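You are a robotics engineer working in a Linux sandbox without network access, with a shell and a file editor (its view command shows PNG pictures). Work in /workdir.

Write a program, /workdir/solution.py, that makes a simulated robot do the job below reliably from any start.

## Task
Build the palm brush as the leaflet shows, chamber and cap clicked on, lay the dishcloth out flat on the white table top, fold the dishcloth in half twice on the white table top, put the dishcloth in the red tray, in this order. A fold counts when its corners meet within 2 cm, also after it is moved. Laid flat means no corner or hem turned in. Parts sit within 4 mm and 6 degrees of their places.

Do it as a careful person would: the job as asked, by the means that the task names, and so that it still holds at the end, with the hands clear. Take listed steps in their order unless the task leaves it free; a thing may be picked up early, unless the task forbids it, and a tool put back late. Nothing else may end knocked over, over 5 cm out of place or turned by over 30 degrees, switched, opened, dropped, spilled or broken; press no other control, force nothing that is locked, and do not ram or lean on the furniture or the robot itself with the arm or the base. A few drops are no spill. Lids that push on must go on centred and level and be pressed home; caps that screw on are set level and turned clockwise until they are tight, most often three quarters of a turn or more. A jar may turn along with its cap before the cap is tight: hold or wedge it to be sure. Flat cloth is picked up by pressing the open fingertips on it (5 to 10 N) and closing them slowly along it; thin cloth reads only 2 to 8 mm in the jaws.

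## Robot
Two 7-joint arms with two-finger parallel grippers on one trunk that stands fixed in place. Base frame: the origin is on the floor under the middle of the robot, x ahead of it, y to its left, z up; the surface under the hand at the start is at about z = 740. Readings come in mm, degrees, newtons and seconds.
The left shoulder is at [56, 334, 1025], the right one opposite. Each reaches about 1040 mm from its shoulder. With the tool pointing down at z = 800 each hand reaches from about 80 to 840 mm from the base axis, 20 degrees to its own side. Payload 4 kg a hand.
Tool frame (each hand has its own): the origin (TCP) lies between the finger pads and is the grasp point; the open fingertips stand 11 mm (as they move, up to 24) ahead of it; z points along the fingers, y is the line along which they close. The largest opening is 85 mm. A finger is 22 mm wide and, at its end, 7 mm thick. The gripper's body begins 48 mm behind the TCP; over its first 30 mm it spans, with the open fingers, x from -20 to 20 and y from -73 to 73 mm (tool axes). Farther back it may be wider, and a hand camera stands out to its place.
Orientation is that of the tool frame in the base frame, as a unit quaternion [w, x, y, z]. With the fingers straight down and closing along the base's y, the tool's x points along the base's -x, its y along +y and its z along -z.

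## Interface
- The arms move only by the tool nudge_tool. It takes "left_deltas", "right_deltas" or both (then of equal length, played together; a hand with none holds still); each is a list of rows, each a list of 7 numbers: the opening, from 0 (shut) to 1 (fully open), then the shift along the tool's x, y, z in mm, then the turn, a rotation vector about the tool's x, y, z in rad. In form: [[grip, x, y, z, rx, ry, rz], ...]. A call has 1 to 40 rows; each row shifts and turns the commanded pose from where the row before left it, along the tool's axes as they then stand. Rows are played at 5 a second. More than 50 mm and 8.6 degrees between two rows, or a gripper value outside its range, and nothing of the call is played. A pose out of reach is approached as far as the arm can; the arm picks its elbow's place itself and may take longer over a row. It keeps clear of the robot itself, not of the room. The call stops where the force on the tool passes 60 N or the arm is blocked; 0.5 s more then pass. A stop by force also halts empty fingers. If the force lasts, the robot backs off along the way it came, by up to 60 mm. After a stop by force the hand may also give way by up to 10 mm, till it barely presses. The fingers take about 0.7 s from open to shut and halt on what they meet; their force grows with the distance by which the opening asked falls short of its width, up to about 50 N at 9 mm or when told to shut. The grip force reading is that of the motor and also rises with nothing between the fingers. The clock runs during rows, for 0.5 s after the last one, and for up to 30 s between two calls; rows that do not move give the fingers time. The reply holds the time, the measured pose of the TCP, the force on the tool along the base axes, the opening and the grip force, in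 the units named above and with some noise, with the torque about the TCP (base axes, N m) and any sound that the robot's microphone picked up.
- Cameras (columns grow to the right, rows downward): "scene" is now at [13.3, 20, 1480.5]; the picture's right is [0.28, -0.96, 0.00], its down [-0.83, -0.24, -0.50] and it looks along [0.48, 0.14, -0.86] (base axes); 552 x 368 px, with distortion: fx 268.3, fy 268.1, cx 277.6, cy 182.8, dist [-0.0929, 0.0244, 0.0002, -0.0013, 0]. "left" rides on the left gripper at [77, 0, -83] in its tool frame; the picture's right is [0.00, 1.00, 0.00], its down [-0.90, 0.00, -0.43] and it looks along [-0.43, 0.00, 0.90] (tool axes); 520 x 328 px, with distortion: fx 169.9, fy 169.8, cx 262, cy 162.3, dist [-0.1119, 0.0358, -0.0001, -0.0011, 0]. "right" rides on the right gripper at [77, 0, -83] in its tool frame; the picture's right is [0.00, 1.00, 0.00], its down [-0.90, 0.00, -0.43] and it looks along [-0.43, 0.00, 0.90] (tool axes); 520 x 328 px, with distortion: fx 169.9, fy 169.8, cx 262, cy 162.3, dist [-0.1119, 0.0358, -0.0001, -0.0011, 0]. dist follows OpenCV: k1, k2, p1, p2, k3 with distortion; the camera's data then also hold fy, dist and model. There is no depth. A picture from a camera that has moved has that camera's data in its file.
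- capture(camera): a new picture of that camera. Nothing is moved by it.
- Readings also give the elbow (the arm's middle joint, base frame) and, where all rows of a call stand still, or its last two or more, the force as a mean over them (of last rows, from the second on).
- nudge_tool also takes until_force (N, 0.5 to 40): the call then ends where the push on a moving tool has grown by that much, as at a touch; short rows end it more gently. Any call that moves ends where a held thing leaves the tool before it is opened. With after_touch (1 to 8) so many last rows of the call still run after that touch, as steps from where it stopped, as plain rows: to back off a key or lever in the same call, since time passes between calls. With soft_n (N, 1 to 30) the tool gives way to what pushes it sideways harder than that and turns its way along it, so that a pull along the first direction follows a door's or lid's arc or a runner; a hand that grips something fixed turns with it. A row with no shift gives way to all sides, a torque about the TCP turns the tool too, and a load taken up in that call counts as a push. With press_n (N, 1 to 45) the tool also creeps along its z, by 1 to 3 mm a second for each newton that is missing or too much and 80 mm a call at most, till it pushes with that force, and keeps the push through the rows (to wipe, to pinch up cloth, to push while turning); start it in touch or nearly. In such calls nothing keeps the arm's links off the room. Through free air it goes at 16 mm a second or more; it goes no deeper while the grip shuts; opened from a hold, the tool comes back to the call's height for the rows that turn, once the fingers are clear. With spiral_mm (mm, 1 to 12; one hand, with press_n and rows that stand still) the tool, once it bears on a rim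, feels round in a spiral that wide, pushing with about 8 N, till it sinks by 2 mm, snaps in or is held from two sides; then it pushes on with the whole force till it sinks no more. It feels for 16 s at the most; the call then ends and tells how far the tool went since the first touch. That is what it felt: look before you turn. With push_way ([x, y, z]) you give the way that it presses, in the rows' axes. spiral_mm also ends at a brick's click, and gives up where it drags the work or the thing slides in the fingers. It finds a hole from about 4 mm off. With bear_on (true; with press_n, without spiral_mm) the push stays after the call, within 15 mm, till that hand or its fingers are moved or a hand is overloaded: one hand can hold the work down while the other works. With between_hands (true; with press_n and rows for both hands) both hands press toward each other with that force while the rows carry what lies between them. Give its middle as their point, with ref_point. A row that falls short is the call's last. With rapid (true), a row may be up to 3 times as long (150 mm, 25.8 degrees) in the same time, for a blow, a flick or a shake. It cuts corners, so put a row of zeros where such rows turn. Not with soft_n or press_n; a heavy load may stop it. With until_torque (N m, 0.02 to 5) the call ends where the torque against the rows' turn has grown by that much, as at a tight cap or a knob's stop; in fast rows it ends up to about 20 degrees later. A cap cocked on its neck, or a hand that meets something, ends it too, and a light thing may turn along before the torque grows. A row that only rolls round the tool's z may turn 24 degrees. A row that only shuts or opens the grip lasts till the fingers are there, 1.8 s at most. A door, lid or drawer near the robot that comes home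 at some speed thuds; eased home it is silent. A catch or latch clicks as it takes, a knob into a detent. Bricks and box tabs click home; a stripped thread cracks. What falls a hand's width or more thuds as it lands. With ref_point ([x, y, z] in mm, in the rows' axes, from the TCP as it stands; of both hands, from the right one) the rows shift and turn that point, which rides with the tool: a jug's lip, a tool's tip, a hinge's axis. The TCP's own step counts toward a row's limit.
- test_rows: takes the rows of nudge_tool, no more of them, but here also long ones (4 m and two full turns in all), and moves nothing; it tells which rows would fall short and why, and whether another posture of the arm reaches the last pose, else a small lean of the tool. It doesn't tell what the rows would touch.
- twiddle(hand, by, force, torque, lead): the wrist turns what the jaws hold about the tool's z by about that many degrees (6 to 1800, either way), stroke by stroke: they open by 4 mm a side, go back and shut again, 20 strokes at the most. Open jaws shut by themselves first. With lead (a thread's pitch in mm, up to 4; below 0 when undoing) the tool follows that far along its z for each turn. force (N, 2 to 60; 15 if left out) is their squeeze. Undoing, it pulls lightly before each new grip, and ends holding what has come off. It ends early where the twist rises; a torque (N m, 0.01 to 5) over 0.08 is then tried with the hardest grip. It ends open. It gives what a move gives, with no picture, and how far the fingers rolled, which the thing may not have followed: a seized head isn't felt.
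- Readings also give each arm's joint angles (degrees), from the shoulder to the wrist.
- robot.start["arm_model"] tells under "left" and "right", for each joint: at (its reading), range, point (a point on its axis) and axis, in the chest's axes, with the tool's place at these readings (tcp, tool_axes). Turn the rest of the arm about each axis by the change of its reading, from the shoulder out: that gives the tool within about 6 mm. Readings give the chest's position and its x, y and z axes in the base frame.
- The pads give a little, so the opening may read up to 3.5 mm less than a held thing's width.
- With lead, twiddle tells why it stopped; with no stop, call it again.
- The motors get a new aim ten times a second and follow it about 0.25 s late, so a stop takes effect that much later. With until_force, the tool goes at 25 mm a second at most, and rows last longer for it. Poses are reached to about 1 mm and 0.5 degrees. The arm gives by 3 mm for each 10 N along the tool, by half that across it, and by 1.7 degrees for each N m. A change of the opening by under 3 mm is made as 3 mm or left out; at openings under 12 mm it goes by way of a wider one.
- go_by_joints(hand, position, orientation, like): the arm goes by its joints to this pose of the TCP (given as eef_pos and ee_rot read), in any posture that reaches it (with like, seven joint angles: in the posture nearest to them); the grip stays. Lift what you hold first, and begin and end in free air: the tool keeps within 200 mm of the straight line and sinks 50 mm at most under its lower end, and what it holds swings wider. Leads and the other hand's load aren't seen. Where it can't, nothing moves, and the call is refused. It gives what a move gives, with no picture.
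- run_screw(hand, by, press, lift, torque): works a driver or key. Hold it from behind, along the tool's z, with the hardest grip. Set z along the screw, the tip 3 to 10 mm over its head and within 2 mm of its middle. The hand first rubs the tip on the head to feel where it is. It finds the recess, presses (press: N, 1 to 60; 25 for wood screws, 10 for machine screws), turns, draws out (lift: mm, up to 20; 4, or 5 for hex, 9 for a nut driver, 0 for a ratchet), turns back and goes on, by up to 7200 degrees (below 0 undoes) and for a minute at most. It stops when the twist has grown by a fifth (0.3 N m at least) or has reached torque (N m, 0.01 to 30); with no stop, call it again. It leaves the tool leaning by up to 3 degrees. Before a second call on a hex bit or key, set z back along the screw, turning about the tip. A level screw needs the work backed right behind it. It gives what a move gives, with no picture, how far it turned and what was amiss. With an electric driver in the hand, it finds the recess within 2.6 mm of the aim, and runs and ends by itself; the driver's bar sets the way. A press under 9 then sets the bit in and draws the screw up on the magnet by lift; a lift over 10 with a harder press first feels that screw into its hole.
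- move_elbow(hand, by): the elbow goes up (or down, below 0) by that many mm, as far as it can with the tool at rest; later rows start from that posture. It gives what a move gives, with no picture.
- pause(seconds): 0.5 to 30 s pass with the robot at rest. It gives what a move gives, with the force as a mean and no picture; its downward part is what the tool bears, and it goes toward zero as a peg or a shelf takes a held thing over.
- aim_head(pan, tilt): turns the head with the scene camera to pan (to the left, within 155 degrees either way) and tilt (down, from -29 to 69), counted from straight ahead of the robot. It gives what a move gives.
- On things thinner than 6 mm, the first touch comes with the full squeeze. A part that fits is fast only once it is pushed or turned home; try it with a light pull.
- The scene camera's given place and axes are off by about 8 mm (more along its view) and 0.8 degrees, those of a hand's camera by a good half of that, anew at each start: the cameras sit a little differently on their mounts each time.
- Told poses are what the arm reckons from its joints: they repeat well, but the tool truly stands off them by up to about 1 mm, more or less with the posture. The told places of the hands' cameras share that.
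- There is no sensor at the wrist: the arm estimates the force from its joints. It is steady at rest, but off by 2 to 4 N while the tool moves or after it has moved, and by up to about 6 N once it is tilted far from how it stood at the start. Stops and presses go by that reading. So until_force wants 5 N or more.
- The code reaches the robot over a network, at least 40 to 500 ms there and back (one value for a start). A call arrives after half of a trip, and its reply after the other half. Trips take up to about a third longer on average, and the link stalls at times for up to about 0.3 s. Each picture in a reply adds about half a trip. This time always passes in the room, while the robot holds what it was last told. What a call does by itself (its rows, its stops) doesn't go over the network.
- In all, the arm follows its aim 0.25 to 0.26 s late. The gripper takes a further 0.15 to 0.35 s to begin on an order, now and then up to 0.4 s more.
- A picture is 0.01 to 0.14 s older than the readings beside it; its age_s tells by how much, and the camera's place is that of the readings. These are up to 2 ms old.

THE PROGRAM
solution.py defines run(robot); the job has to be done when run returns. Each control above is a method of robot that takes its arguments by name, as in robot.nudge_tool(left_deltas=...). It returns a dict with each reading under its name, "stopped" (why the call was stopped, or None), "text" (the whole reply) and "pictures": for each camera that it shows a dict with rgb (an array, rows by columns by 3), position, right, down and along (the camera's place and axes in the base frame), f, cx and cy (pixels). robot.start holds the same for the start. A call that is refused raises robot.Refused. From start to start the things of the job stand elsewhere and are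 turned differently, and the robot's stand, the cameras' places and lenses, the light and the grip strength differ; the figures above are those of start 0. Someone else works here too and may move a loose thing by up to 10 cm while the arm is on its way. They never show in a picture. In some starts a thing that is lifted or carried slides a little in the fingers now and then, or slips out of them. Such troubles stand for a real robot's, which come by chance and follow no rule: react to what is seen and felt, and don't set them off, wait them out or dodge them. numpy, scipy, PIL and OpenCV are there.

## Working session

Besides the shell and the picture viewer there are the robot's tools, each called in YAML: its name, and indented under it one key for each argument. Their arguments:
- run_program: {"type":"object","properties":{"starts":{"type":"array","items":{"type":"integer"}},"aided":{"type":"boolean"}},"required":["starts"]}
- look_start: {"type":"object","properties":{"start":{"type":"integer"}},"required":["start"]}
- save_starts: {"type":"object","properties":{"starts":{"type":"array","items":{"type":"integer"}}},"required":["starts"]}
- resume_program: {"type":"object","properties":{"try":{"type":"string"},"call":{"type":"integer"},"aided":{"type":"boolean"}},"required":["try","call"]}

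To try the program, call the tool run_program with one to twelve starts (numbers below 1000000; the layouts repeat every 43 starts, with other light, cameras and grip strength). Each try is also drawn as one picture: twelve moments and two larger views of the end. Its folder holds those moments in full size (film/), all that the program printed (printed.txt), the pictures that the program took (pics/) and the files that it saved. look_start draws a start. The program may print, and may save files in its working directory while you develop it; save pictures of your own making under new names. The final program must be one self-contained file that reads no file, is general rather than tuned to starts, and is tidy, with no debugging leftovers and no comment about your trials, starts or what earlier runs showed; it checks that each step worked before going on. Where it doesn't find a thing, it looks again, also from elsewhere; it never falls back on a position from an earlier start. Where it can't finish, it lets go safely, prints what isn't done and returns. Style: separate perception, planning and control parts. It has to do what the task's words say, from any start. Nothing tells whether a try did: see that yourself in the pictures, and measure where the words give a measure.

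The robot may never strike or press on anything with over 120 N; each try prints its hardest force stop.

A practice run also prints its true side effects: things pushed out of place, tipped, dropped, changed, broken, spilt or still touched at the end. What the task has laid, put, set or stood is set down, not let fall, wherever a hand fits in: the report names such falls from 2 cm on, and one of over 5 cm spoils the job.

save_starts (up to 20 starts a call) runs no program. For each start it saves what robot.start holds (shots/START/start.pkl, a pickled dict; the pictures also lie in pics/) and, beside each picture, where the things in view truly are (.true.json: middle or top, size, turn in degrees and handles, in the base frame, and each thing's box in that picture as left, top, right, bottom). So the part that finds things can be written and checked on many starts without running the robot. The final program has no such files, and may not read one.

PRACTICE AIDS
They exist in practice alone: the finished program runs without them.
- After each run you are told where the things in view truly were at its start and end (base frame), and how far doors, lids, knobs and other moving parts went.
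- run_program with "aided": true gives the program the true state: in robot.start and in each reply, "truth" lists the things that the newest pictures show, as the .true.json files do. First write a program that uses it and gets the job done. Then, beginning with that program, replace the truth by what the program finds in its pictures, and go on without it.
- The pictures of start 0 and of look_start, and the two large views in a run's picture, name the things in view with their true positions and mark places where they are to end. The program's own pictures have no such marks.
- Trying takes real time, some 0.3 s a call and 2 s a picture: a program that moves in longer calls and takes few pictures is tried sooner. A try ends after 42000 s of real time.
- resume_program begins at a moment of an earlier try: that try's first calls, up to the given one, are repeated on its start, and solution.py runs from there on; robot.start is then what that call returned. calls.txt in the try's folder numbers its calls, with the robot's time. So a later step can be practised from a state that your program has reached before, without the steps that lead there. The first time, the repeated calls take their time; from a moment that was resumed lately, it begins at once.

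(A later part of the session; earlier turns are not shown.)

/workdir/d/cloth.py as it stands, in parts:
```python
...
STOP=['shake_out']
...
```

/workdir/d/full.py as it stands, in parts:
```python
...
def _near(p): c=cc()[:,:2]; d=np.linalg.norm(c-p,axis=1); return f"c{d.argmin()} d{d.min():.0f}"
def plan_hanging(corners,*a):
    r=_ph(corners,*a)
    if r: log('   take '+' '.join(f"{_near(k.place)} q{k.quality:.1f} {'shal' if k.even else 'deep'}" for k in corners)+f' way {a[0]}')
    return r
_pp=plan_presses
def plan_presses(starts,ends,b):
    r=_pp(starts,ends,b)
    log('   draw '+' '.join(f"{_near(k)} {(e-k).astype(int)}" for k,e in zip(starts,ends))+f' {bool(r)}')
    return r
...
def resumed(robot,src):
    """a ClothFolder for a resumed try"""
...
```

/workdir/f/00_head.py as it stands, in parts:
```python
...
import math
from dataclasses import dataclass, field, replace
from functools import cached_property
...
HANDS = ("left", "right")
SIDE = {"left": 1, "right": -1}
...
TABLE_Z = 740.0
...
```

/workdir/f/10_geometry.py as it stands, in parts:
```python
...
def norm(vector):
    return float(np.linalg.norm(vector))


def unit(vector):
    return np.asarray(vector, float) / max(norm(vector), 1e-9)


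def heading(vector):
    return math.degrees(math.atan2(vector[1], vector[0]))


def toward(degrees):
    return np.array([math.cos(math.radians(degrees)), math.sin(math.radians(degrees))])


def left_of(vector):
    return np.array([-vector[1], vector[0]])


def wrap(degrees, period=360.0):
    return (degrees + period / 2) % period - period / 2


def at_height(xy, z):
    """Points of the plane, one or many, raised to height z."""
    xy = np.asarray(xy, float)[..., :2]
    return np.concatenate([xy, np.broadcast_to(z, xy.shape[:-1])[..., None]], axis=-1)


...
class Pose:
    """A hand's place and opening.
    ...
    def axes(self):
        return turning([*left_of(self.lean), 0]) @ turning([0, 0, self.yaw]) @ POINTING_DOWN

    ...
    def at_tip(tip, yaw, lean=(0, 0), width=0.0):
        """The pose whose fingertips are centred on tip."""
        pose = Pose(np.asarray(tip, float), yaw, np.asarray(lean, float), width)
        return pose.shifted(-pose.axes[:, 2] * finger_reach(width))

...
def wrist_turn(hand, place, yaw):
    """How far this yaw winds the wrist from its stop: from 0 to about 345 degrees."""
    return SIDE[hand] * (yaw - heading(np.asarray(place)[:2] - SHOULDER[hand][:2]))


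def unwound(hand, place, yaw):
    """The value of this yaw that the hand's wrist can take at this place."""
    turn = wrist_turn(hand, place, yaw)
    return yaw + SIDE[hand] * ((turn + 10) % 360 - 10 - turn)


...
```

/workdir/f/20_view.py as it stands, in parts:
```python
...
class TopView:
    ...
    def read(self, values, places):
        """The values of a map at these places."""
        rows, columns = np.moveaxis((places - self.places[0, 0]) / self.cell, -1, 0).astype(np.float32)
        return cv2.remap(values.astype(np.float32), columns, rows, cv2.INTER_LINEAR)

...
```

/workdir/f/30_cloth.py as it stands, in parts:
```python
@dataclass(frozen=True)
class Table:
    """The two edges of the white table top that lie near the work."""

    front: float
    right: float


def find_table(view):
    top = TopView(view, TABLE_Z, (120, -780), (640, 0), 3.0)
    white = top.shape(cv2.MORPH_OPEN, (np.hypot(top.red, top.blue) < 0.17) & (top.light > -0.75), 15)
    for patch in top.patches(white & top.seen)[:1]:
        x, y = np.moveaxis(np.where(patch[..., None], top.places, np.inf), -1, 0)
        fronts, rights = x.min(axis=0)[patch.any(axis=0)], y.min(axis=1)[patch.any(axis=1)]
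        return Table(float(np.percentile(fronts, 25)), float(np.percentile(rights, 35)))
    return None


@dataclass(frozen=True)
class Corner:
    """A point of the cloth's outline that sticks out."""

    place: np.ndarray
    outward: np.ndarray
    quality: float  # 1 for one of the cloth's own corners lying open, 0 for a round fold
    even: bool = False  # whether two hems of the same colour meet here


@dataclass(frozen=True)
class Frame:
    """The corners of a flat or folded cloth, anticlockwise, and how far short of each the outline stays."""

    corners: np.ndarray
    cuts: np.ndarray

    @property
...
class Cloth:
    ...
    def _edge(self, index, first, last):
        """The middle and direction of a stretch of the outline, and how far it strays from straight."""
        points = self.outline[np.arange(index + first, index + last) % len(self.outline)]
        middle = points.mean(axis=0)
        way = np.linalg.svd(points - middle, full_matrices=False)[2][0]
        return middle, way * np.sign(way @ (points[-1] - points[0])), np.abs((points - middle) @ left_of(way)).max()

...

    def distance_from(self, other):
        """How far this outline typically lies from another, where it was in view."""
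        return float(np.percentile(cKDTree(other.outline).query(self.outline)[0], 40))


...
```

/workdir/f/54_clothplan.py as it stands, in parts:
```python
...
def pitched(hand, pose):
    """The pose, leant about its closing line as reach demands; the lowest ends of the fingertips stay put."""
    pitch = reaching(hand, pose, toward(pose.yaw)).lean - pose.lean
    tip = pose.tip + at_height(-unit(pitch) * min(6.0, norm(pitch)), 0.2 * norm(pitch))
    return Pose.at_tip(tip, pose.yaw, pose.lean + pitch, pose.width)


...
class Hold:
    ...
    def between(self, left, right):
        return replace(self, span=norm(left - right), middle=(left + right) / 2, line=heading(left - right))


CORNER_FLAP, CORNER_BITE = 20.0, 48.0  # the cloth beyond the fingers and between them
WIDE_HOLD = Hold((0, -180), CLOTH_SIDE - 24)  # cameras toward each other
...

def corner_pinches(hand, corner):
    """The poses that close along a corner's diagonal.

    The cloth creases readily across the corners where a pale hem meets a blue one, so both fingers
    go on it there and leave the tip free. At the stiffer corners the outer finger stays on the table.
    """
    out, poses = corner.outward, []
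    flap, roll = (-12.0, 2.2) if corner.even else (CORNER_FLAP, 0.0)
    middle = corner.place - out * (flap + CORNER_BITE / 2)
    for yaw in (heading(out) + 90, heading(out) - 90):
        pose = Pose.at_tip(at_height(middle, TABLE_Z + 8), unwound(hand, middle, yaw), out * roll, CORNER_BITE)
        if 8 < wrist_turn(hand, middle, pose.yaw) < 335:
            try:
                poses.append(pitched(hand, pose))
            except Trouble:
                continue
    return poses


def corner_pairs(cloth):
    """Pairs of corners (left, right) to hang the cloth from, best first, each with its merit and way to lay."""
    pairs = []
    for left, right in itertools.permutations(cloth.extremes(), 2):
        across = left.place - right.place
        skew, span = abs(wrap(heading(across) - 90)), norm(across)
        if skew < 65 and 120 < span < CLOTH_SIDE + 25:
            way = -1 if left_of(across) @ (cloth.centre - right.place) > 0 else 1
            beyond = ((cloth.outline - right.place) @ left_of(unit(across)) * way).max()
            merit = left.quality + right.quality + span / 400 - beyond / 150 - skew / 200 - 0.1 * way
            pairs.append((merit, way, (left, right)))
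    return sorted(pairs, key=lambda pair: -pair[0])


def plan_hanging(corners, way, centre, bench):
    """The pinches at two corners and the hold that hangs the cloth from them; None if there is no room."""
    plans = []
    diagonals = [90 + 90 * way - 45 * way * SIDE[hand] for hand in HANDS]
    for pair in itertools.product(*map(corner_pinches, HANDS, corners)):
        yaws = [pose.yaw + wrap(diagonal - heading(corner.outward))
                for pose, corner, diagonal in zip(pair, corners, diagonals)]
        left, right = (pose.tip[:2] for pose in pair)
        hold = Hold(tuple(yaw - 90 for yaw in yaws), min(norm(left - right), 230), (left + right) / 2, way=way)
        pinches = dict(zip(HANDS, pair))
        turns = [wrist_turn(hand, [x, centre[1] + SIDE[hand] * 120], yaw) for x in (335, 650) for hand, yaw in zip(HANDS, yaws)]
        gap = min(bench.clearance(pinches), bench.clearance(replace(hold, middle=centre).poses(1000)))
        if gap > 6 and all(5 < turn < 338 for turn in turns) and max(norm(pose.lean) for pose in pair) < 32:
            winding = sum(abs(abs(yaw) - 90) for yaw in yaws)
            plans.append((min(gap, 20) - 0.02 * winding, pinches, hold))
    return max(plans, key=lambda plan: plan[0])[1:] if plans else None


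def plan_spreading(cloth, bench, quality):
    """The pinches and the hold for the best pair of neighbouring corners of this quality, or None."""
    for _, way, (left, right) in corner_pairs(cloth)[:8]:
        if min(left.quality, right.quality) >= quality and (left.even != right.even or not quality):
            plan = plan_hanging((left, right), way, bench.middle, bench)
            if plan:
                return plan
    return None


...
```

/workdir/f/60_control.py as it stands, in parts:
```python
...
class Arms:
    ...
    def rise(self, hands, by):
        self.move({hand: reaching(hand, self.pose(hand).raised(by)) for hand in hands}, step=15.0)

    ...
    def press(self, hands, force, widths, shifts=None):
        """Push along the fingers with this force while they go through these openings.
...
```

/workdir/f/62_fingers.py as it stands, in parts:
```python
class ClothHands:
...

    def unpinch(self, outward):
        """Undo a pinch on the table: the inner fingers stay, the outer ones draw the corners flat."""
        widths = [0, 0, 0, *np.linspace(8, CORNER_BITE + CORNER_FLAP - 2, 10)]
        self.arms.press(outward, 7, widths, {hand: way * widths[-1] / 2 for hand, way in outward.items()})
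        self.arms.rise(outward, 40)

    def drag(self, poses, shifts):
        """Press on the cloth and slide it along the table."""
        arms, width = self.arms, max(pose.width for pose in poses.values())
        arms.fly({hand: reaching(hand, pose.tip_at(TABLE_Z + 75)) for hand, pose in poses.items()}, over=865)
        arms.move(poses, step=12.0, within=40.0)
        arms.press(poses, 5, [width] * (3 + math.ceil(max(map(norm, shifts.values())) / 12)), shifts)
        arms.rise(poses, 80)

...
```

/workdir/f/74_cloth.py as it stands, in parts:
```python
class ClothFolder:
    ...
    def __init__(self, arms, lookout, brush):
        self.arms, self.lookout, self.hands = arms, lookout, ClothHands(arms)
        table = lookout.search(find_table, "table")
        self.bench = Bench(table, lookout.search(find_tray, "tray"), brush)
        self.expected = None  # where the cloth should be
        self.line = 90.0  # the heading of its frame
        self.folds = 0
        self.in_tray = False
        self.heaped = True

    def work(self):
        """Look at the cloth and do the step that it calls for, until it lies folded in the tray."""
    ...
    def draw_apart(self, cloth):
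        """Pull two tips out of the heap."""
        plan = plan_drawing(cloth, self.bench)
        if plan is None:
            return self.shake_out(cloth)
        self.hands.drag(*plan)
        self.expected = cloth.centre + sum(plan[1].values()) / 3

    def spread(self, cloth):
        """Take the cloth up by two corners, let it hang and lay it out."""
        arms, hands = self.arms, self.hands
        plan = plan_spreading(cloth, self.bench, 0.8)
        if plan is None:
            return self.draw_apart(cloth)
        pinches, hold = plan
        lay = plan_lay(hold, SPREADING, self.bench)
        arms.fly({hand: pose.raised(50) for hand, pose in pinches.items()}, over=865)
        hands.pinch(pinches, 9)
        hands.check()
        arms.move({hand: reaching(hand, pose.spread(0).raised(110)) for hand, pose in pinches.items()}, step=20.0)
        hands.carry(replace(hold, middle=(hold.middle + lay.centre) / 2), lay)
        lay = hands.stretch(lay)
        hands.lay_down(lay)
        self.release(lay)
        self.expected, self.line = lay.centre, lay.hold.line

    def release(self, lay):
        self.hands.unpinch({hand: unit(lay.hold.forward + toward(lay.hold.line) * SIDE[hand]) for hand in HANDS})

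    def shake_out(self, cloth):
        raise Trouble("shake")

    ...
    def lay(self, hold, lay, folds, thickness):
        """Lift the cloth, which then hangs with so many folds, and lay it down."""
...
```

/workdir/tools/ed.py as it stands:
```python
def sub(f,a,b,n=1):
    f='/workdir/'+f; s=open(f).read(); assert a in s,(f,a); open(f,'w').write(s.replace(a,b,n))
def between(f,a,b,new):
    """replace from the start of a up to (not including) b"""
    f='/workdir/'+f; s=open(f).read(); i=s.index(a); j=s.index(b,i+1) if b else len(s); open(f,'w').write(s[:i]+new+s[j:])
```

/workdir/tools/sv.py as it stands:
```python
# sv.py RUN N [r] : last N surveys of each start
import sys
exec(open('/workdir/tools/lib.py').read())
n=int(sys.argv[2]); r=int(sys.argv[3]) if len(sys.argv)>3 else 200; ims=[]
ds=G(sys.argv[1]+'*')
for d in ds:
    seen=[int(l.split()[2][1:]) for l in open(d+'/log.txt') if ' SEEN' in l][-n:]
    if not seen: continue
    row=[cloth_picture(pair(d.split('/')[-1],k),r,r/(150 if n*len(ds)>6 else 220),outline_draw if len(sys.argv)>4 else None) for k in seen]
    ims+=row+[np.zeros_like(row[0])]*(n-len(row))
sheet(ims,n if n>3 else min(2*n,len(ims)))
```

resume_program:
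  try: "070_start27"
  call: 138
  aided: true

```text
start 27: the program ran to its end; ended at 342 s after 24 calls; force stops 0; side effects: none; picture: runs/072_start27/film.png
truly, at the start (base frame, mm): drip dish middle [586.0, 307.0, 756.0], turned 157.0 degrees; drain grid middle [555.0, 148.0, 748.0], turned 34.0 degrees; bristle head middle [580.0, -83.0, 758.0], turned -71.0 degrees; soap chamber middle [673.0, -64.0, 759.0], turned 173.0 degrees; push cap middle [639.0, 84.0, 750.0], turned 35.0 degrees; dishcloth middle [572.0, -280.0, 760.0], its own corners [[528.0, -221.0, 741.0], [527.0, -333.0, 741.0], [617.0, -345.0, 741.0], [595.0, -170.0, 741.0]], 29% lying open; white table top top [610.0, 150.0, 740.0], turned 90.0 degrees; set tray top [370.0, 0.0, 744.0], turned -69.0 degrees; sandal soap middle [455.0, 315.0, 749.0], turned -81.0 degrees; rose soap middle [370.0, 315.0, 749.0], turned -95.0 degrees; sampler box right back ear middle [511.0, 414.0, 741.0], turned to 0.0 degrees (shut 90.0, open 0.0); sampler box right side middle [422.0, 414.0, 741.0], turned to -0.0 degrees (shut 90.0, open 0.0); sampler box right front ear middle [332.0, 414.0, 741.0], turned to -0.0 degrees (shut 90.0, open 0.0); sampler box right lid wing middle [598.0, 425.0, 741.0], turned to 0.0 degrees (shut 90.0, open 0.0); red tray middle [370.0, 0.0, 754.0], turned -69.0 degrees; sampler box back wall middle [511.0, 520.0, 741.0], turned to -0.0 degrees (shut 90.0, open 0.0)
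truly, at the end (base frame, mm): drip dish middle [587.0, 307.0, 756.0], turned 157.0 degrees; bristle head middle [590.0, 307.0, 782.0], turned -35.0 degrees; soap chamber middle [590.0, 307.0, 812.0], turned -171.0 degrees; push cap middle [590.0, 307.0, 835.0], turned 56.0 degrees; dishcloth middle [466.0, -270.0, 750.0], its own corners [[369.0, -217.0, 741.0], [360.0, -377.0, 768.0], [565.0, -320.0, 741.0], [552.0, -94.0, 741.0]], 68% lying open; white table top top [610.0, 150.0, 740.0], turned 90.0 degrees; set tray top [370.0, 0.0, 744.0], turned -69.0 degrees; red tray middle [370.0, 0.0, 754.0], turned -69.0 degrees; sweeper cover middle [580.0, -680.0, 757.0], turned -90.0 degrees; dust pan middle [705.0, -680.0, 756.0], turned -90.0 degrees; brush leaflet middle [852.0, 28.0, 873.0], turned -100.0 degrees; dust pan middle [775.0, -680.0, 756.0], turned -90.0 degrees
truly, parts that move: sampler box right back ear turns from 90 (shut) to 0 (open) degrees: 0 at the start, 0 to 0 on the way, 0 at the end; sampler box right side turns from 90 (shut) to 0 (open) degrees: -0 at the start, -0 to -0 on the way, -0 at the end; sampler box right front ear turns from 90 (shut) to 0 (open) degrees: -0 at the start, -0 to -0 on the way, -0 at the end; sampler box right lid wing turns from 90 (shut) to 0 (open) degrees: 0 at the start, 0 to 0 on the way, 0 at the end; sampler box back wall turns from 90 (shut) to 0 (open) degrees: -0 at the start, -0 to -0 on the way, -0 at the end; sampler box left side turns from 90 (shut) to 0 (open) degrees: -0 at the start, -0 to -0 on the way, -0 at the end; sampler box left front ear turns from 90 (shut) to 0 (open) degrees: -0 at the start, -0 to -0 on the way, -0 at the end; sampler box front wall turns from 90 (shut) to 0 (open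) degrees: -0 at the start, -0 to -0 on the way, -0 at the end
```

```bash
cd /workdir && python tools/sv.py "07[12]" 3 190 d
```

```text
(no output)
```

View /workdir/v/a.png

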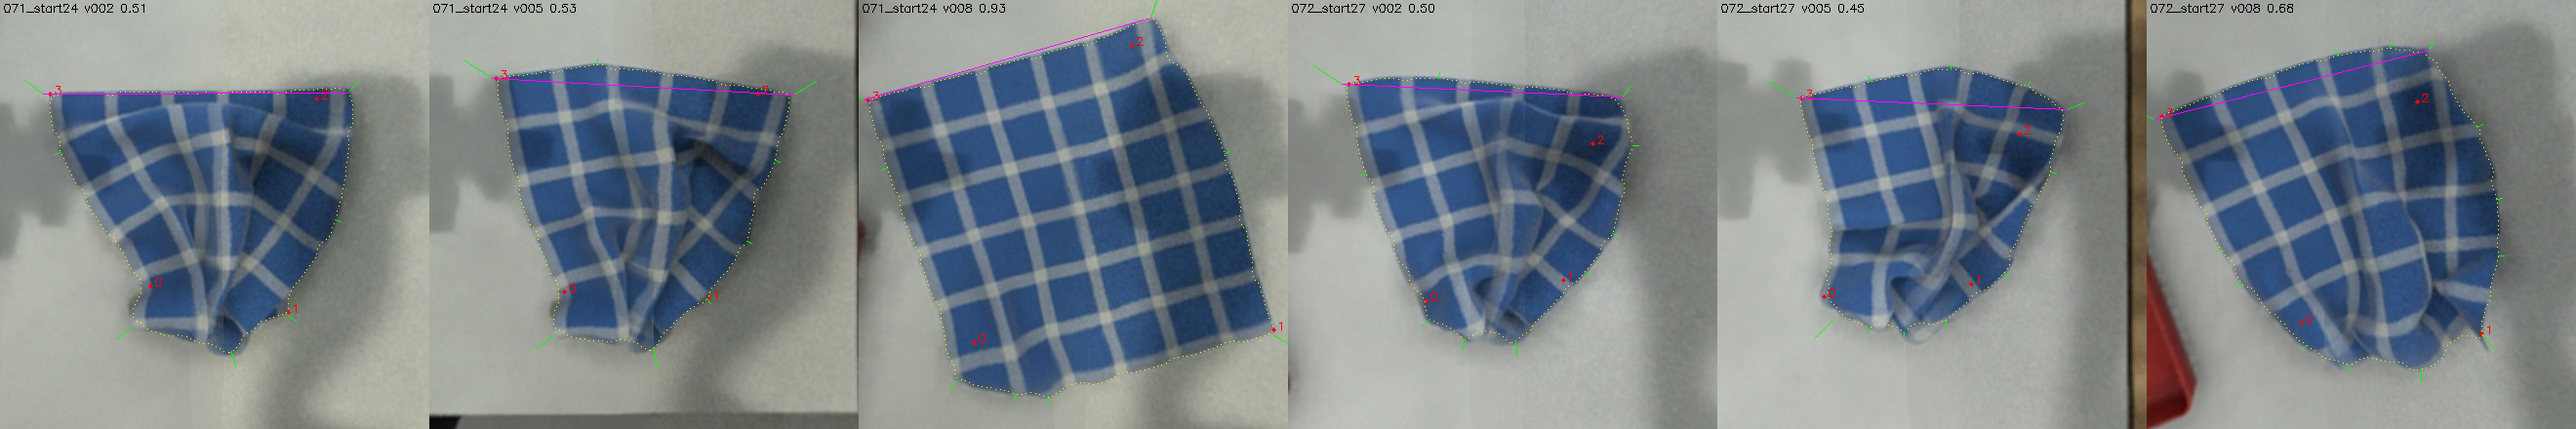

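```bash
cd /workdir
python - <<'E'
exec(open('/workdir/tools/ed.py').read())
f='f/30_cloth.py'
sub(f,'''    def distance_from(''','''    def hem_from(self, corner, distance):
        """The outline's place and anticlockwise direction this far on from a corner."""
        index = int(np.linalg.norm(self.outline - corner.place, axis=1).argmin())
        return self._edge(index + round(distance), -28, 29)[:2]

    def distance_from(''')
f='f/54_clothplan.py'
between(f,'def corner_pinches','def corner_pairs','''@dataclass(frozen=True)
class Grip:
    """A pinch to hang the cloth from; slant is the angle between its closing line and the top hem."""

    middle: np.ndarray
    outward: np.ndarray
    slant: float
    roll: float = 0.0

    def poses(self, hand):
        poses = []
        for yaw in heading(self.outward) + np.array([90, -90]):
            pose = Pose.at_tip(at_height(self.middle, TABLE_Z + 8), unwound(hand, self.middle, yaw),
                               self.outward * self.roll, CORNER_BITE)
            if 8 < wrist_turn(hand, self.middle, pose.yaw) < 335:
                with suppress(Trouble):
                    poses.append(pitched(hand, pose))
        return poses


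def grip_near(cloth, corner, sense, room):
    """The grip at a corner that lies open; else on the hem that leads from it, at most room mm away.

    The cloth creases readily across the corners where a pale hem meets a blue one, so both fingers
    go on it there and leave the tip free. At the stiffer corners the outer finger stays on the table.
    """
    if corner.quality < OPEN_CORNER:
        place, way = cloth.hem_from(corner, sense * np.clip(room, 30, 70))
        return Grip(place + left_of(way) * 15, -sense * way, 0)
    if corner.even:
        return Grip(corner.place - corner.outward * (CORNER_BITE / 2 - 12), corner.outward, 45, 2.2)
    return Grip(corner.place - corner.outward * (CORNER_BITE / 2 + CORNER_FLAP), corner.outward, 45)


''')
between(f,'def plan_hanging','        left, right = (pose.tip','''def plan_hanging(grips, way, centre, bench):
    """The pinches for two grips and the hold that hangs the cloth from them; None if there is no room."""
    plans = []
    for pair in itertools.product(*(grip.poses(hand) for hand, grip in zip(HANDS, grips))):
        yaws = [pose.yaw + wrap(SIDE[hand] * (90 + way * grip.slant) - heading(grip.outward))
                for hand, pose, grip in zip(HANDS, pair, grips)]
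''')
between(f,'def plan_spreading','def plan_presses','''def plan_spreading(cloth, bench, open_corners):
    """The pinches and the hold for the best pair of tips, of which so many are corners that lie open; or None."""
    for _, way, (left, right) in corner_pairs(cloth)[:8]:
        count = (left.quality >= OPEN_CORNER) + (right.quality >= OPEN_CORNER)
        if count >= open_corners and (count < 2 or left.even != right.even):
            room = (norm(left.place - right.place) - 140 - 25 * count) / max(2 - count, 1)
            grips = grip_near(cloth, left, way, room), grip_near(cloth, right, -way, room)
            plan = plan_hanging(grips, way, bench.middle, bench)
            if plan:
                return plan
    return None


''')
sub(f,'CORNER_FLAP, CORNER_BITE =','OPEN_CORNER = 0.8  # the quality from which a corner counts as lying open\nCORNER_FLAP, CORNER_BITE =')
sub('f/00_head.py','from dataclasses','from contextlib import suppress\nfrom dataclasses')
f='f/74_cloth.py'
between(f,'    def spread(self','        pinches, hold = plan','''    def spread(self, cloth):
        """Take the cloth up by two corners, let it hang and lay it out."""
        arms, hands = self.arms, self.hands
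        plan = plan_spreading(cloth, self.bench, 2)
        if plan is None and self.draws < 1:
            self.draws += 1
            return self.draw_apart(cloth)
        plan = plan or plan_spreading(cloth, self.bench, 0)
        self.draws = 0
        if plan is None:
            return self.shake_out(cloth)
''')
sub(f,'        self.heaped = True\n','        self.heaped = True\n        self.draws = 0\n')
sub(f,'        self.release(lay)\n','        hands.unpinch(lay.hold.line)\n')
between(f,'    def release','    def shake_out','')
f='f/62_fingers.py'
between(f,'    def unpinch','    def drag','''    def unpinch(self, line):
        """Undo the pinches on the table: the inner fingers stay, the outer ones draw the cloth flat."""
        widths, shifts = [0, 0, 0, *np.linspace(8, CORNER_BITE + CORNER_FLAP - 2, 10)], {}
        for hand in HANDS:
            closing = unit(self.arms.pose(hand).axes[:2, 1])
            shifts[hand] = closing * np.sign(closing @ toward(line)) * SIDE[hand] * widths[-1] / 2
        self.arms.press(HANDS, 7, widths, shifts)
        self.arms.rise(HANDS, 40)

''')
sub('d/full.py','''f"{_near(k.place)} q{k.quality:.1f} {'shal' if k.even else 'deep'}"''','''f"{_near(k.middle)} {'shal' if k.roll else 'deep' if k.slant else 'hem'}"''')
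E
cat > d/t3.py <<'E'
STOP+=['fold_once']; DEV['max']=4
def run(robot):
    F=resumed(robot,'070'); F.draws=1
    try: F.work()
    except Done: pass
E
./mk cloth full t3
```

```text
(no output)
```

resume_program:
  try: "070_start24"
  call: 155
  aided: true

```text
start 24: the program crashed; ended at 270 s after 1 calls; force stops 0; side effects: none; picture: runs/073_start24/film.png
truly, at the start (base frame, mm): drip dish middle [664.0, -18.0, 756.0], turned -145.0 degrees; drain grid middle [770.0, 142.0, 748.0], turned -13.0 degrees; bristle head middle [624.0, 108.0, 758.0], turned -137.0 degrees; soap chamber middle [615.0, 238.0, 759.0], turned -61.0 degrees; push cap middle [570.0, -61.0, 750.0], turned 135.0 degrees; dishcloth middle [623.0, -292.0, 759.0], its own corners [[588.0, -248.0, 741.0], [575.0, -349.0, 741.0], [675.0, -337.0, 741.0], [622.0, -191.0, 743.0]], 29% lying open; white table top top [660.0, 150.0, 740.0], turned 90.0 degrees; set tray top [400.0, 53.0, 744.0], turned -104.0 degrees; red tray middle [400.0, 53.0, 754.0], turned -104.0 degrees; rose soap middle [420.0, 315.0, 749.0], turned -95.0 degrees; sandal soap middle [505.0, 315.0, 749.0], turned -81.0 degrees; sampler box right side middle [472.0, 414.0, 741.0], turned to -0.0 degrees (shut 90.0, open 0.0); sampler box right front ear middle [382.0, 414.0, 741.0], turned to -0.0 degrees (shut 90.0, open 0.0); sampler box right back ear middle [561.0, 414.0, 741.0], turned to 0.0 degrees (shut 90.0, open 0.0)
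truly, at the end (base frame, mm): drip dish middle [664.0, -18.0, 756.0], turned -145.0 degrees; bristle head middle [662.0, -19.0, 782.0], turned -145.0 degrees; soap chamber middle [662.0, -19.0, 812.0], turned -81.0 degrees; push cap middle [662.0, -19.0, 835.0], turned 135.0 degrees; dishcloth middle [485.0, -280.0, 752.0], its own corners [[421.0, -224.0, 741.0], [398.0, -346.0, 741.0], [587.0, -371.0, 741.0], [591.0, -135.0, 742.0]], 51% lying open; white table top top [660.0, 150.0, 740.0], turned 90.0 degrees; set tray top [400.0, 53.0, 744.0], turned -104.0 degrees; red tray middle [400.0, 53.0, 754.0], turned -104.0 degrees; sweeper cover middle [630.0, -680.0, 757.0], turned -90.0 degrees; dust pan middle [755.0, -680.0, 756.0], turned -90.0 degrees; dust pan middle [825.0, -680.0, 756.0], turned -90.0 degrees
truly, parts that move: sampler box right side turns from 90 (shut) to 0 (open) degrees: -0 at the start, -0 to -0 on the way, -0 at the end; sampler box right front ear turns from 90 (shut) to 0 (open) degrees: -0 at the start, -0 to -0 on the way, -0 at the end; sampler box right back ear turns from 90 (shut) to 0 (open) degrees: 0 at the start, 0 to 0 on the way, 0 at the end
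Traceback (most recent call last):
  File "solution.py", line 1875, in run
    try: F.work()
         ~~~~~~^^
  File "solution.py", line 1852, in _work
    DEV['F']=s; T=[TRUTH[p.name] for p in BRUSH]
                   ~~~~~^^^^^^^^
KeyError: 'drain grid'
```

resume_program:
  try: "070_start27"
  call: 138
  aided: true

```text
start 27: the program crashed; ended at 280 s after 1 calls; force stops 0; side effects: none; picture: runs/074_start27/film.png
truly, at the start (base frame, mm): drip dish middle [586.0, 307.0, 756.0], turned 157.0 degrees; drain grid middle [555.0, 148.0, 748.0], turned 34.0 degrees; bristle head middle [580.0, -83.0, 758.0], turned -71.0 degrees; soap chamber middle [673.0, -64.0, 759.0], turned 173.0 degrees; push cap middle [639.0, 84.0, 750.0], turned 35.0 degrees; dishcloth middle [572.0, -280.0, 760.0], its own corners [[528.0, -221.0, 741.0], [527.0, -333.0, 741.0], [617.0, -345.0, 741.0], [595.0, -170.0, 741.0]], 29% lying open; white table top top [610.0, 150.0, 740.0], turned 90.0 degrees; set tray top [370.0, 0.0, 744.0], turned -69.0 degrees; sandal soap middle [455.0, 315.0, 749.0], turned -81.0 degrees; rose soap middle [370.0, 315.0, 749.0], turned -95.0 degrees; sampler box right back ear middle [511.0, 414.0, 741.0], turned to 0.0 degrees (shut 90.0, open 0.0); sampler box right side middle [422.0, 414.0, 741.0], turned to -0.0 degrees (shut 90.0, open 0.0); sampler box right front ear middle [332.0, 414.0, 741.0], turned to -0.0 degrees (shut 90.0, open 0.0); sampler box right lid wing middle [598.0, 425.0, 741.0], turned to 0.0 degrees (shut 90.0, open 0.0); red tray middle [370.0, 0.0, 754.0], turned -69.0 degrees; sampler box back wall middle [511.0, 520.0, 741.0], turned to -0.0 degrees (shut 90.0, open 0.0)
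truly, at the end (base frame, mm): drip dish middle [587.0, 307.0, 756.0], turned 157.0 degrees; bristle head middle [590.0, 307.0, 782.0], turned -35.0 degrees; dishcloth middle [470.0, -311.0, 753.0], its own corners [[393.0, -244.0, 741.0], [411.0, -365.0, 741.0], [532.0, -391.0, 741.0], [585.0, -175.0, 741.0]], 50% lying open; white table top top [610.0, 150.0, 740.0], turned 90.0 degrees; set tray top [370.0, 0.0, 744.0], turned -69.0 degrees; red tray middle [370.0, 0.0, 754.0], turned -69.0 degrees; sweeper cover middle [580.0, -680.0, 757.0], turned -90.0 degrees; dust pan middle [705.0, -680.0, 756.0], turned -90.0 degrees; dust pan middle [775.0, -680.0, 756.0], turned -90.0 degrees; brush leaflet middle [852.0, 28.0, 873.0], turned -100.0 degrees
truly, parts that move: sampler box right back ear turns from 90 (shut) to 0 (open) degrees: 0 at the start, 0 to 0 on the way, 0 at the end; sampler box right side turns from 90 (shut) to 0 (open) degrees: -0 at the start, -0 to -0 on the way, -0 at the end; sampler box right front ear turns from 90 (shut) to 0 (open) degrees: -0 at the start, -0 to -0 on the way, -0 at the end; sampler box right lid wing turns from 90 (shut) to 0 (open) degrees: 0 at the start, 0 to 0 on the way, 0 at the end; sampler box back wall turns from 90 (shut) to 0 (open) degrees: -0 at the start, -0 to -0 on the way, -0 at the end
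Traceback (most recent call last):
  File "solution.py", line 1875, in run
    try: F.work()
         ~~~~~~^^
  File "solution.py", line 1852, in _work
    DEV['F']=s; T=[TRUTH[p.name] for p in BRUSH]
                   ~~~~~^^^^^^^^
KeyError: 'drain grid'
```

resume_program:
  try: "070_start8"
  call: 135
  aided: true

```text
start 8: the program ran to its end; ended at 345 s after 50 calls; force stops 0; side effects: none; picture: runs/075_start8/film.png
truly, at the start (base frame, mm): drip dish middle [572.0, 84.0, 756.0], turned 46.0 degrees; drain grid middle [724.0, 136.0, 748.0], turned 85.0 degrees; bristle head middle [627.0, -40.0, 758.0], turned -145.0 degrees; soap chamber middle [473.0, -97.0, 759.0], turned -10.0 degrees; push cap middle [602.0, 301.0, 750.0], turned -128.0 degrees; dishcloth middle [569.0, -280.0, 762.0], its own corners [[532.0, -222.0, 741.0], [527.0, -336.0, 746.0], [654.0, -329.0, 741.0], [658.0, -180.0, 754.0]], 25% lying open; white table top top [610.0, 150.0, 740.0], turned 90.0 degrees; set tray top [344.0, 89.0, 744.0], turned -94.0 degrees; sandal soap middle [455.0, 315.0, 749.0], turned -81.0 degrees; rose soap middle [370.0, 315.0, 749.0], turned -95.0 degrees; red tray middle [344.0, 89.0, 754.0], turned -94.0 degrees; sampler box right side middle [422.0, 414.0, 741.0], turned to -0.0 degrees (shut 90.0, open 0.0); sampler box right front ear middle [332.0, 414.0, 741.0], turned to -0.0 degrees (shut 90.0, open 0.0); sampler box right back ear middle [511.0, 414.0, 741.0], turned to 0.0 degrees (shut 90.0, open 0.0)
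truly, at the end (base frame, mm): drip dish middle [572.0, 85.0, 756.0], turned 46.0 degrees; bristle head middle [572.0, 86.0, 782.0], turned -133.0 degrees; soap chamber middle [572.0, 86.0, 812.0], turned 10.0 degrees; push cap middle [572.0, 86.0, 835.0], turned -150.0 degrees; dishcloth middle [501.0, -203.0, 744.0], its own corners [[436.0, -114.0, 741.0], [343.0, -312.0, 742.0], [618.0, -365.0, 750.0], [636.0, -80.0, 741.0]], 85% lying open; white table top top [610.0, 150.0, 740.0], turned 90.0 degrees; set tray top [344.0, 89.0, 744.0], turned -94.0 degrees; red tray middle [344.0, 89.0, 754.0], turned -94.0 degrees; sweeper cover middle [580.0, -680.0, 757.0], turned -90.0 degrees; brush leaflet middle [886.0, 42.0, 873.0], turned -93.0 degrees; dust pan middle [705.0, -680.0, 756.0], turned -90.0 degrees; sandal soap middle [455.0, 315.0, 749.0], turned -81.0 degrees; rose soap middle [370.0, 315.0, 749.0], turned -95.0 degrees; dust pan middle [775.0, -680.0, 756.0], turned -90.0 degrees
truly, parts that move: sampler box right side turns from 90 (shut) to 0 (open) degrees: -0 at the start, -0 to -0 on the way, -0 at the end; sampler box right front ear turns from 90 (shut) to 0 (open) degrees: -0 at the start, -0 to -0 on the way, -0 at the end; sampler box right back ear turns from 90 (shut) to 0 (open) degrees: 0 at the start, 0 to 0 on the way, 0 at the end; sampler box left side turns from 90 (shut) to 0 (open) degrees: -0 at the start, -0 to -0 on the way, -0 at the end; sampler box left front ear turns from 90 (shut) to 0 (open) degrees: -0 at the start, -0 to -0 on the way, -0 at the end; sampler box front wall turns from 90 (shut) to 0 (open) degrees: -0 at the start, -0 to -0 on the way, -0 at the end; sampler box wall top turns from 90 (shut) to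 0 (open) degrees: -0 at the start, -0 to -0 on the way, -0 at the end; sampler box left back ear turns from 90 (shut) to 0 (open) degrees: 0 at the start, 0 to 0 on the way, 0 at the end
```

```bash
cd /workdir && sed -i "s/    DEV\['F'\]=s; T=\[TRUTH/    if 'F' in DEV: return _w(s)\n    DEV['F']=s; T=[TRUTH/" d/full.py && ./mk cloth full t3
```

```text
(no output)
```

resume_program:
  try: "070_start24"
  call: 155
  aided: true

```text
start 24: the program ran to its end; ended at 393 s after 56 calls; force stops 0; side effects: none; picture: runs/076_start24/film.png
truly, at the start (base frame, mm): drip dish middle [664.0, -18.0, 756.0], turned -145.0 degrees; drain grid middle [770.0, 142.0, 748.0], turned -13.0 degrees; bristle head middle [624.0, 108.0, 758.0], turned -137.0 degrees; soap chamber middle [615.0, 238.0, 759.0], turned -61.0 degrees; push cap middle [570.0, -61.0, 750.0], turned 135.0 degrees; dishcloth middle [623.0, -292.0, 759.0], its own corners [[588.0, -248.0, 741.0], [575.0, -349.0, 741.0], [675.0, -337.0, 741.0], [622.0, -191.0, 743.0]], 29% lying open; white table top top [660.0, 150.0, 740.0], turned 90.0 degrees; set tray top [400.0, 53.0, 744.0], turned -104.0 degrees; red tray middle [400.0, 53.0, 754.0], turned -104.0 degrees; rose soap middle [420.0, 315.0, 749.0], turned -95.0 degrees; sandal soap middle [505.0, 315.0, 749.0], turned -81.0 degrees; sampler box right side middle [472.0, 414.0, 741.0], turned to -0.0 degrees (shut 90.0, open 0.0); sampler box right front ear middle [382.0, 414.0, 741.0], turned to -0.0 degrees (shut 90.0, open 0.0); sampler box right back ear middle [561.0, 414.0, 741.0], turned to 0.0 degrees (shut 90.0, open 0.0)
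truly, at the end (base frame, mm): drip dish middle [664.0, -18.0, 756.0], turned -145.0 degrees; bristle head middle [662.0, -19.0, 782.0], turned -145.0 degrees; soap chamber middle [662.0, -19.0, 812.0], turned -81.0 degrees; push cap middle [662.0, -19.0, 835.0], turned 135.0 degrees; dishcloth middle [493.0, -279.0, 742.0], its own corners [[363.0, -432.0, 749.0], [648.0, -418.0, 742.0], [628.0, -127.0, 746.0], [354.0, -160.0, 761.0]], 98% lying open; white table top top [660.0, 150.0, 740.0], turned 90.0 degrees; set tray top [400.0, 53.0, 744.0], turned -104.0 degrees; red tray middle [400.0, 53.0, 754.0], turned -104.0 degrees; sweeper cover middle [630.0, -680.0, 757.0], turned -90.0 degrees; dust pan middle [755.0, -680.0, 756.0], turned -90.0 degrees
truly, parts that move: sampler box right side turns from 90 (shut) to 0 (open) degrees: -0 at the start, -0 to -0 on the way, -0 at the end; sampler box right front ear turns from 90 (shut) to 0 (open) degrees: -0 at the start, -0 to -0 on the way, -0 at the end; sampler box right back ear turns from 90 (shut) to 0 (open) degrees: 0 at the start, 0 to 0 on the way, 0 at the end
```

resume_program:
  try: "070_start27"
  call: 138
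  aided: true

```text
start 27: the program ran to its end; ended at 435 s after 54 calls; force stops 0; side effects: none; picture: runs/077_start27/film.png
truly, at the start (base frame, mm): drip dish middle [586.0, 307.0, 756.0], turned 157.0 degrees; drain grid middle [555.0, 148.0, 748.0], turned 34.0 degrees; bristle head middle [580.0, -83.0, 758.0], turned -71.0 degrees; soap chamber middle [673.0, -64.0, 759.0], turned 173.0 degrees; push cap middle [639.0, 84.0, 750.0], turned 35.0 degrees; dishcloth middle [572.0, -280.0, 760.0], its own corners [[528.0, -221.0, 741.0], [527.0, -333.0, 741.0], [617.0, -345.0, 741.0], [595.0, -170.0, 741.0]], 29% lying open; white table top top [610.0, 150.0, 740.0], turned 90.0 degrees; set tray top [370.0, 0.0, 744.0], turned -69.0 degrees; sandal soap middle [455.0, 315.0, 749.0], turned -81.0 degrees; rose soap middle [370.0, 315.0, 749.0], turned -95.0 degrees; sampler box right back ear middle [511.0, 414.0, 741.0], turned to 0.0 degrees (shut 90.0, open 0.0); sampler box right side middle [422.0, 414.0, 741.0], turned to -0.0 degrees (shut 90.0, open 0.0); sampler box right front ear middle [332.0, 414.0, 741.0], turned to -0.0 degrees (shut 90.0, open 0.0); sampler box right lid wing middle [598.0, 425.0, 741.0], turned to 0.0 degrees (shut 90.0, open 0.0); red tray middle [370.0, 0.0, 754.0], turned -69.0 degrees; sampler box back wall middle [511.0, 520.0, 741.0], turned to -0.0 degrees (shut 90.0, open 0.0)
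truly, at the end (base frame, mm): drip dish middle [587.0, 307.0, 756.0], turned 157.0 degrees; dishcloth middle [524.0, -290.0, 743.0], its own corners [[416.0, -153.0, 741.0], [383.0, -439.0, 746.0], [611.0, -336.0, 741.0], [663.0, -151.0, 745.0]], 87% lying open; white table top top [610.0, 150.0, 740.0], turned 90.0 degrees; set tray top [370.0, 0.0, 744.0], turned -69.0 degrees; sweeper cover middle [580.0, -680.0, 757.0], turned -90.0 degrees; red tray middle [370.0, 0.0, 754.0], turned -69.0 degrees; dust pan middle [705.0, -680.0, 756.0], turned -90.0 degrees; dust pan middle [775.0, -680.0, 756.0], turned -90.0 degrees; brush leaflet middle [852.0, 28.0, 873.0], turned -100.0 degrees
truly, parts that move: sampler box right back ear turns from 90 (shut) to 0 (open) degrees: 0 at the start, 0 to 0 on the way, 0 at the end; sampler box right side turns from 90 (shut) to 0 (open) degrees: -0 at the start, -0 to -0 on the way, -0 at the end; sampler box right front ear turns from 90 (shut) to 0 (open) degrees: -0 at the start, -0 to -0 on the way, -0 at the end; sampler box right lid wing turns from 90 (shut) to 0 (open) degrees: 0 at the start, 0 to 0 on the way, 0 at the end; sampler box back wall turns from 90 (shut) to 0 (open) degrees: -0 at the start, -0 to -0 on the way, -0 at the end
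```

```bash
cd /workdir && tools/lg "07[567]" "SEEN|take|draw |dishcloth| pinch" 16 | sed 's/ at \[[^]]*\]//' | cut -c1-110; python tools/sv.py "07[567]" 5 180
```

```text
== 075_start8
236 c4 v3 SEEN open 0.54 top 56 sides [198, 131, 225, 259] z [1, 1, 1, 6]
236 c4 v3    take c3 d75 hem c2 d8 shal way -1
256 c10 v3   pinch | l c3 [-17, 56, 10] w2.0 f28 l1 | r c2 [-2, -2, -1] w1.6 f39 l2
281 c21 v5 SEEN open 0.74 top 39 sides [219, 215, 286, 229] z [10, 2, 10, 1]
281 c21 v5    draw c3 d15 [53 -2] c2 d5 [  2 -45] True
294 c28 v7 SEEN open 0.84 top 25 sides [248, 266, 290, 226] z [7, 2, 11, 1]
294 c28 v7    take c0 d71 hem c1 d41 deep way 1
306 c32 v7   pinch | l c0 [-8, 43, 10] w2.4 f40 l0 | r c1 [-14, -12, -1] w2.0 f40 l1
331 c43 v9 SEEN open 0.83 top 26 sides [178, 218, 280, 276] z [1, 2, 10, 1]
331 c43 v9    draw c3 d4 [27  6] c2 d5 [21  3] True
344 c50 v11 SEEN open 0.85 top 26 sides [202, 218, 280, 285] z [1, 2, 10, 1]
== 076_start24
271 c4 v3 SEEN open 0.51 top 42 sides [191, 124, 190, 236] z [1, 1, 1, 2]
271 c4 v3    take c3 d69 hem c0 d27 hem way 1
291 c10 v3   pinch | l c3 [33, 33, 0] w2.8 f32 l1 | r c0 [13, -4, -4] w3.2 f43 l1
315 c21 v5 SEEN open 0.91 top 27 sides [242, 240, 294, 272] z [1, 1, 1, 2]
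315 c21 v5    take c2 d13 shal c1 d42 deep way -1
327 c25 v5   pinch | l c2 [-1, 1, -1] w1.5 f43 l6 | r c1 [14, -14, 0] w2.4 f43 l1
351 c37 v7 SEEN open 0.95 top 24 sides [256, 262, 291, 276] z [1, 5, 1, 21]
351 c37 v7    take c2 d9 shal c1 d44 deep way -1
368 c43 v7   pinch | l c2 [8, -6, 11] w2.0 f29 l3 | r c1 [15, -13, 0] w2.4 f43 l1
393 c56 v9 SEEN open 0.98 top 21 sides [272, 285, 291, 276] z [9, 2, 6, 21]
== 077_start27
281 c4 v3 SEEN open 0.5 top 51 sides [204, 122, 123, 222] z [1, 1, 1, 1]
281 c4 v3    take c3 d39 deep c2 d57 hem way -1
316 c12 v3   pinch | l c3 [29, 13, 4] w1.7 f51 l5 | r c2 [-38, -44, -1] w4.0 f51 l0
344 c23 v5 SEEN open 0.54 top 33 sides [224, 88, 177, 168] z [1, 1, 1, 1]
344 c23 v5    draw c3 d14 [-16 124] c2 d69 [39 32] True
361 c30 v7 SEEN open 0.62 top 27 sides [228, 93, 184, 229] z [1, 2, 1, 1]
361 c30 v7    take c3 d40 deep c2 d49 hem way -1
389 c36 v7   pinch | l c3 [10, 17, -3] w2.3 f45 l11 | r c2 [-34, 1, -1] w3.1 f34 l0
417 c47 v9 SEEN open 0.85 top 28 sides [247, 287, 250, 184] z [1, 6, 1, 4]
417 c47 v9    draw c3 d9 [-16 -32] c2 d41 [  -9 -116] True
434 c54 v11 SEEN open 0.87 top 22 sides [247, 287, 250, 192] z [1, 6, 1, 5]
```

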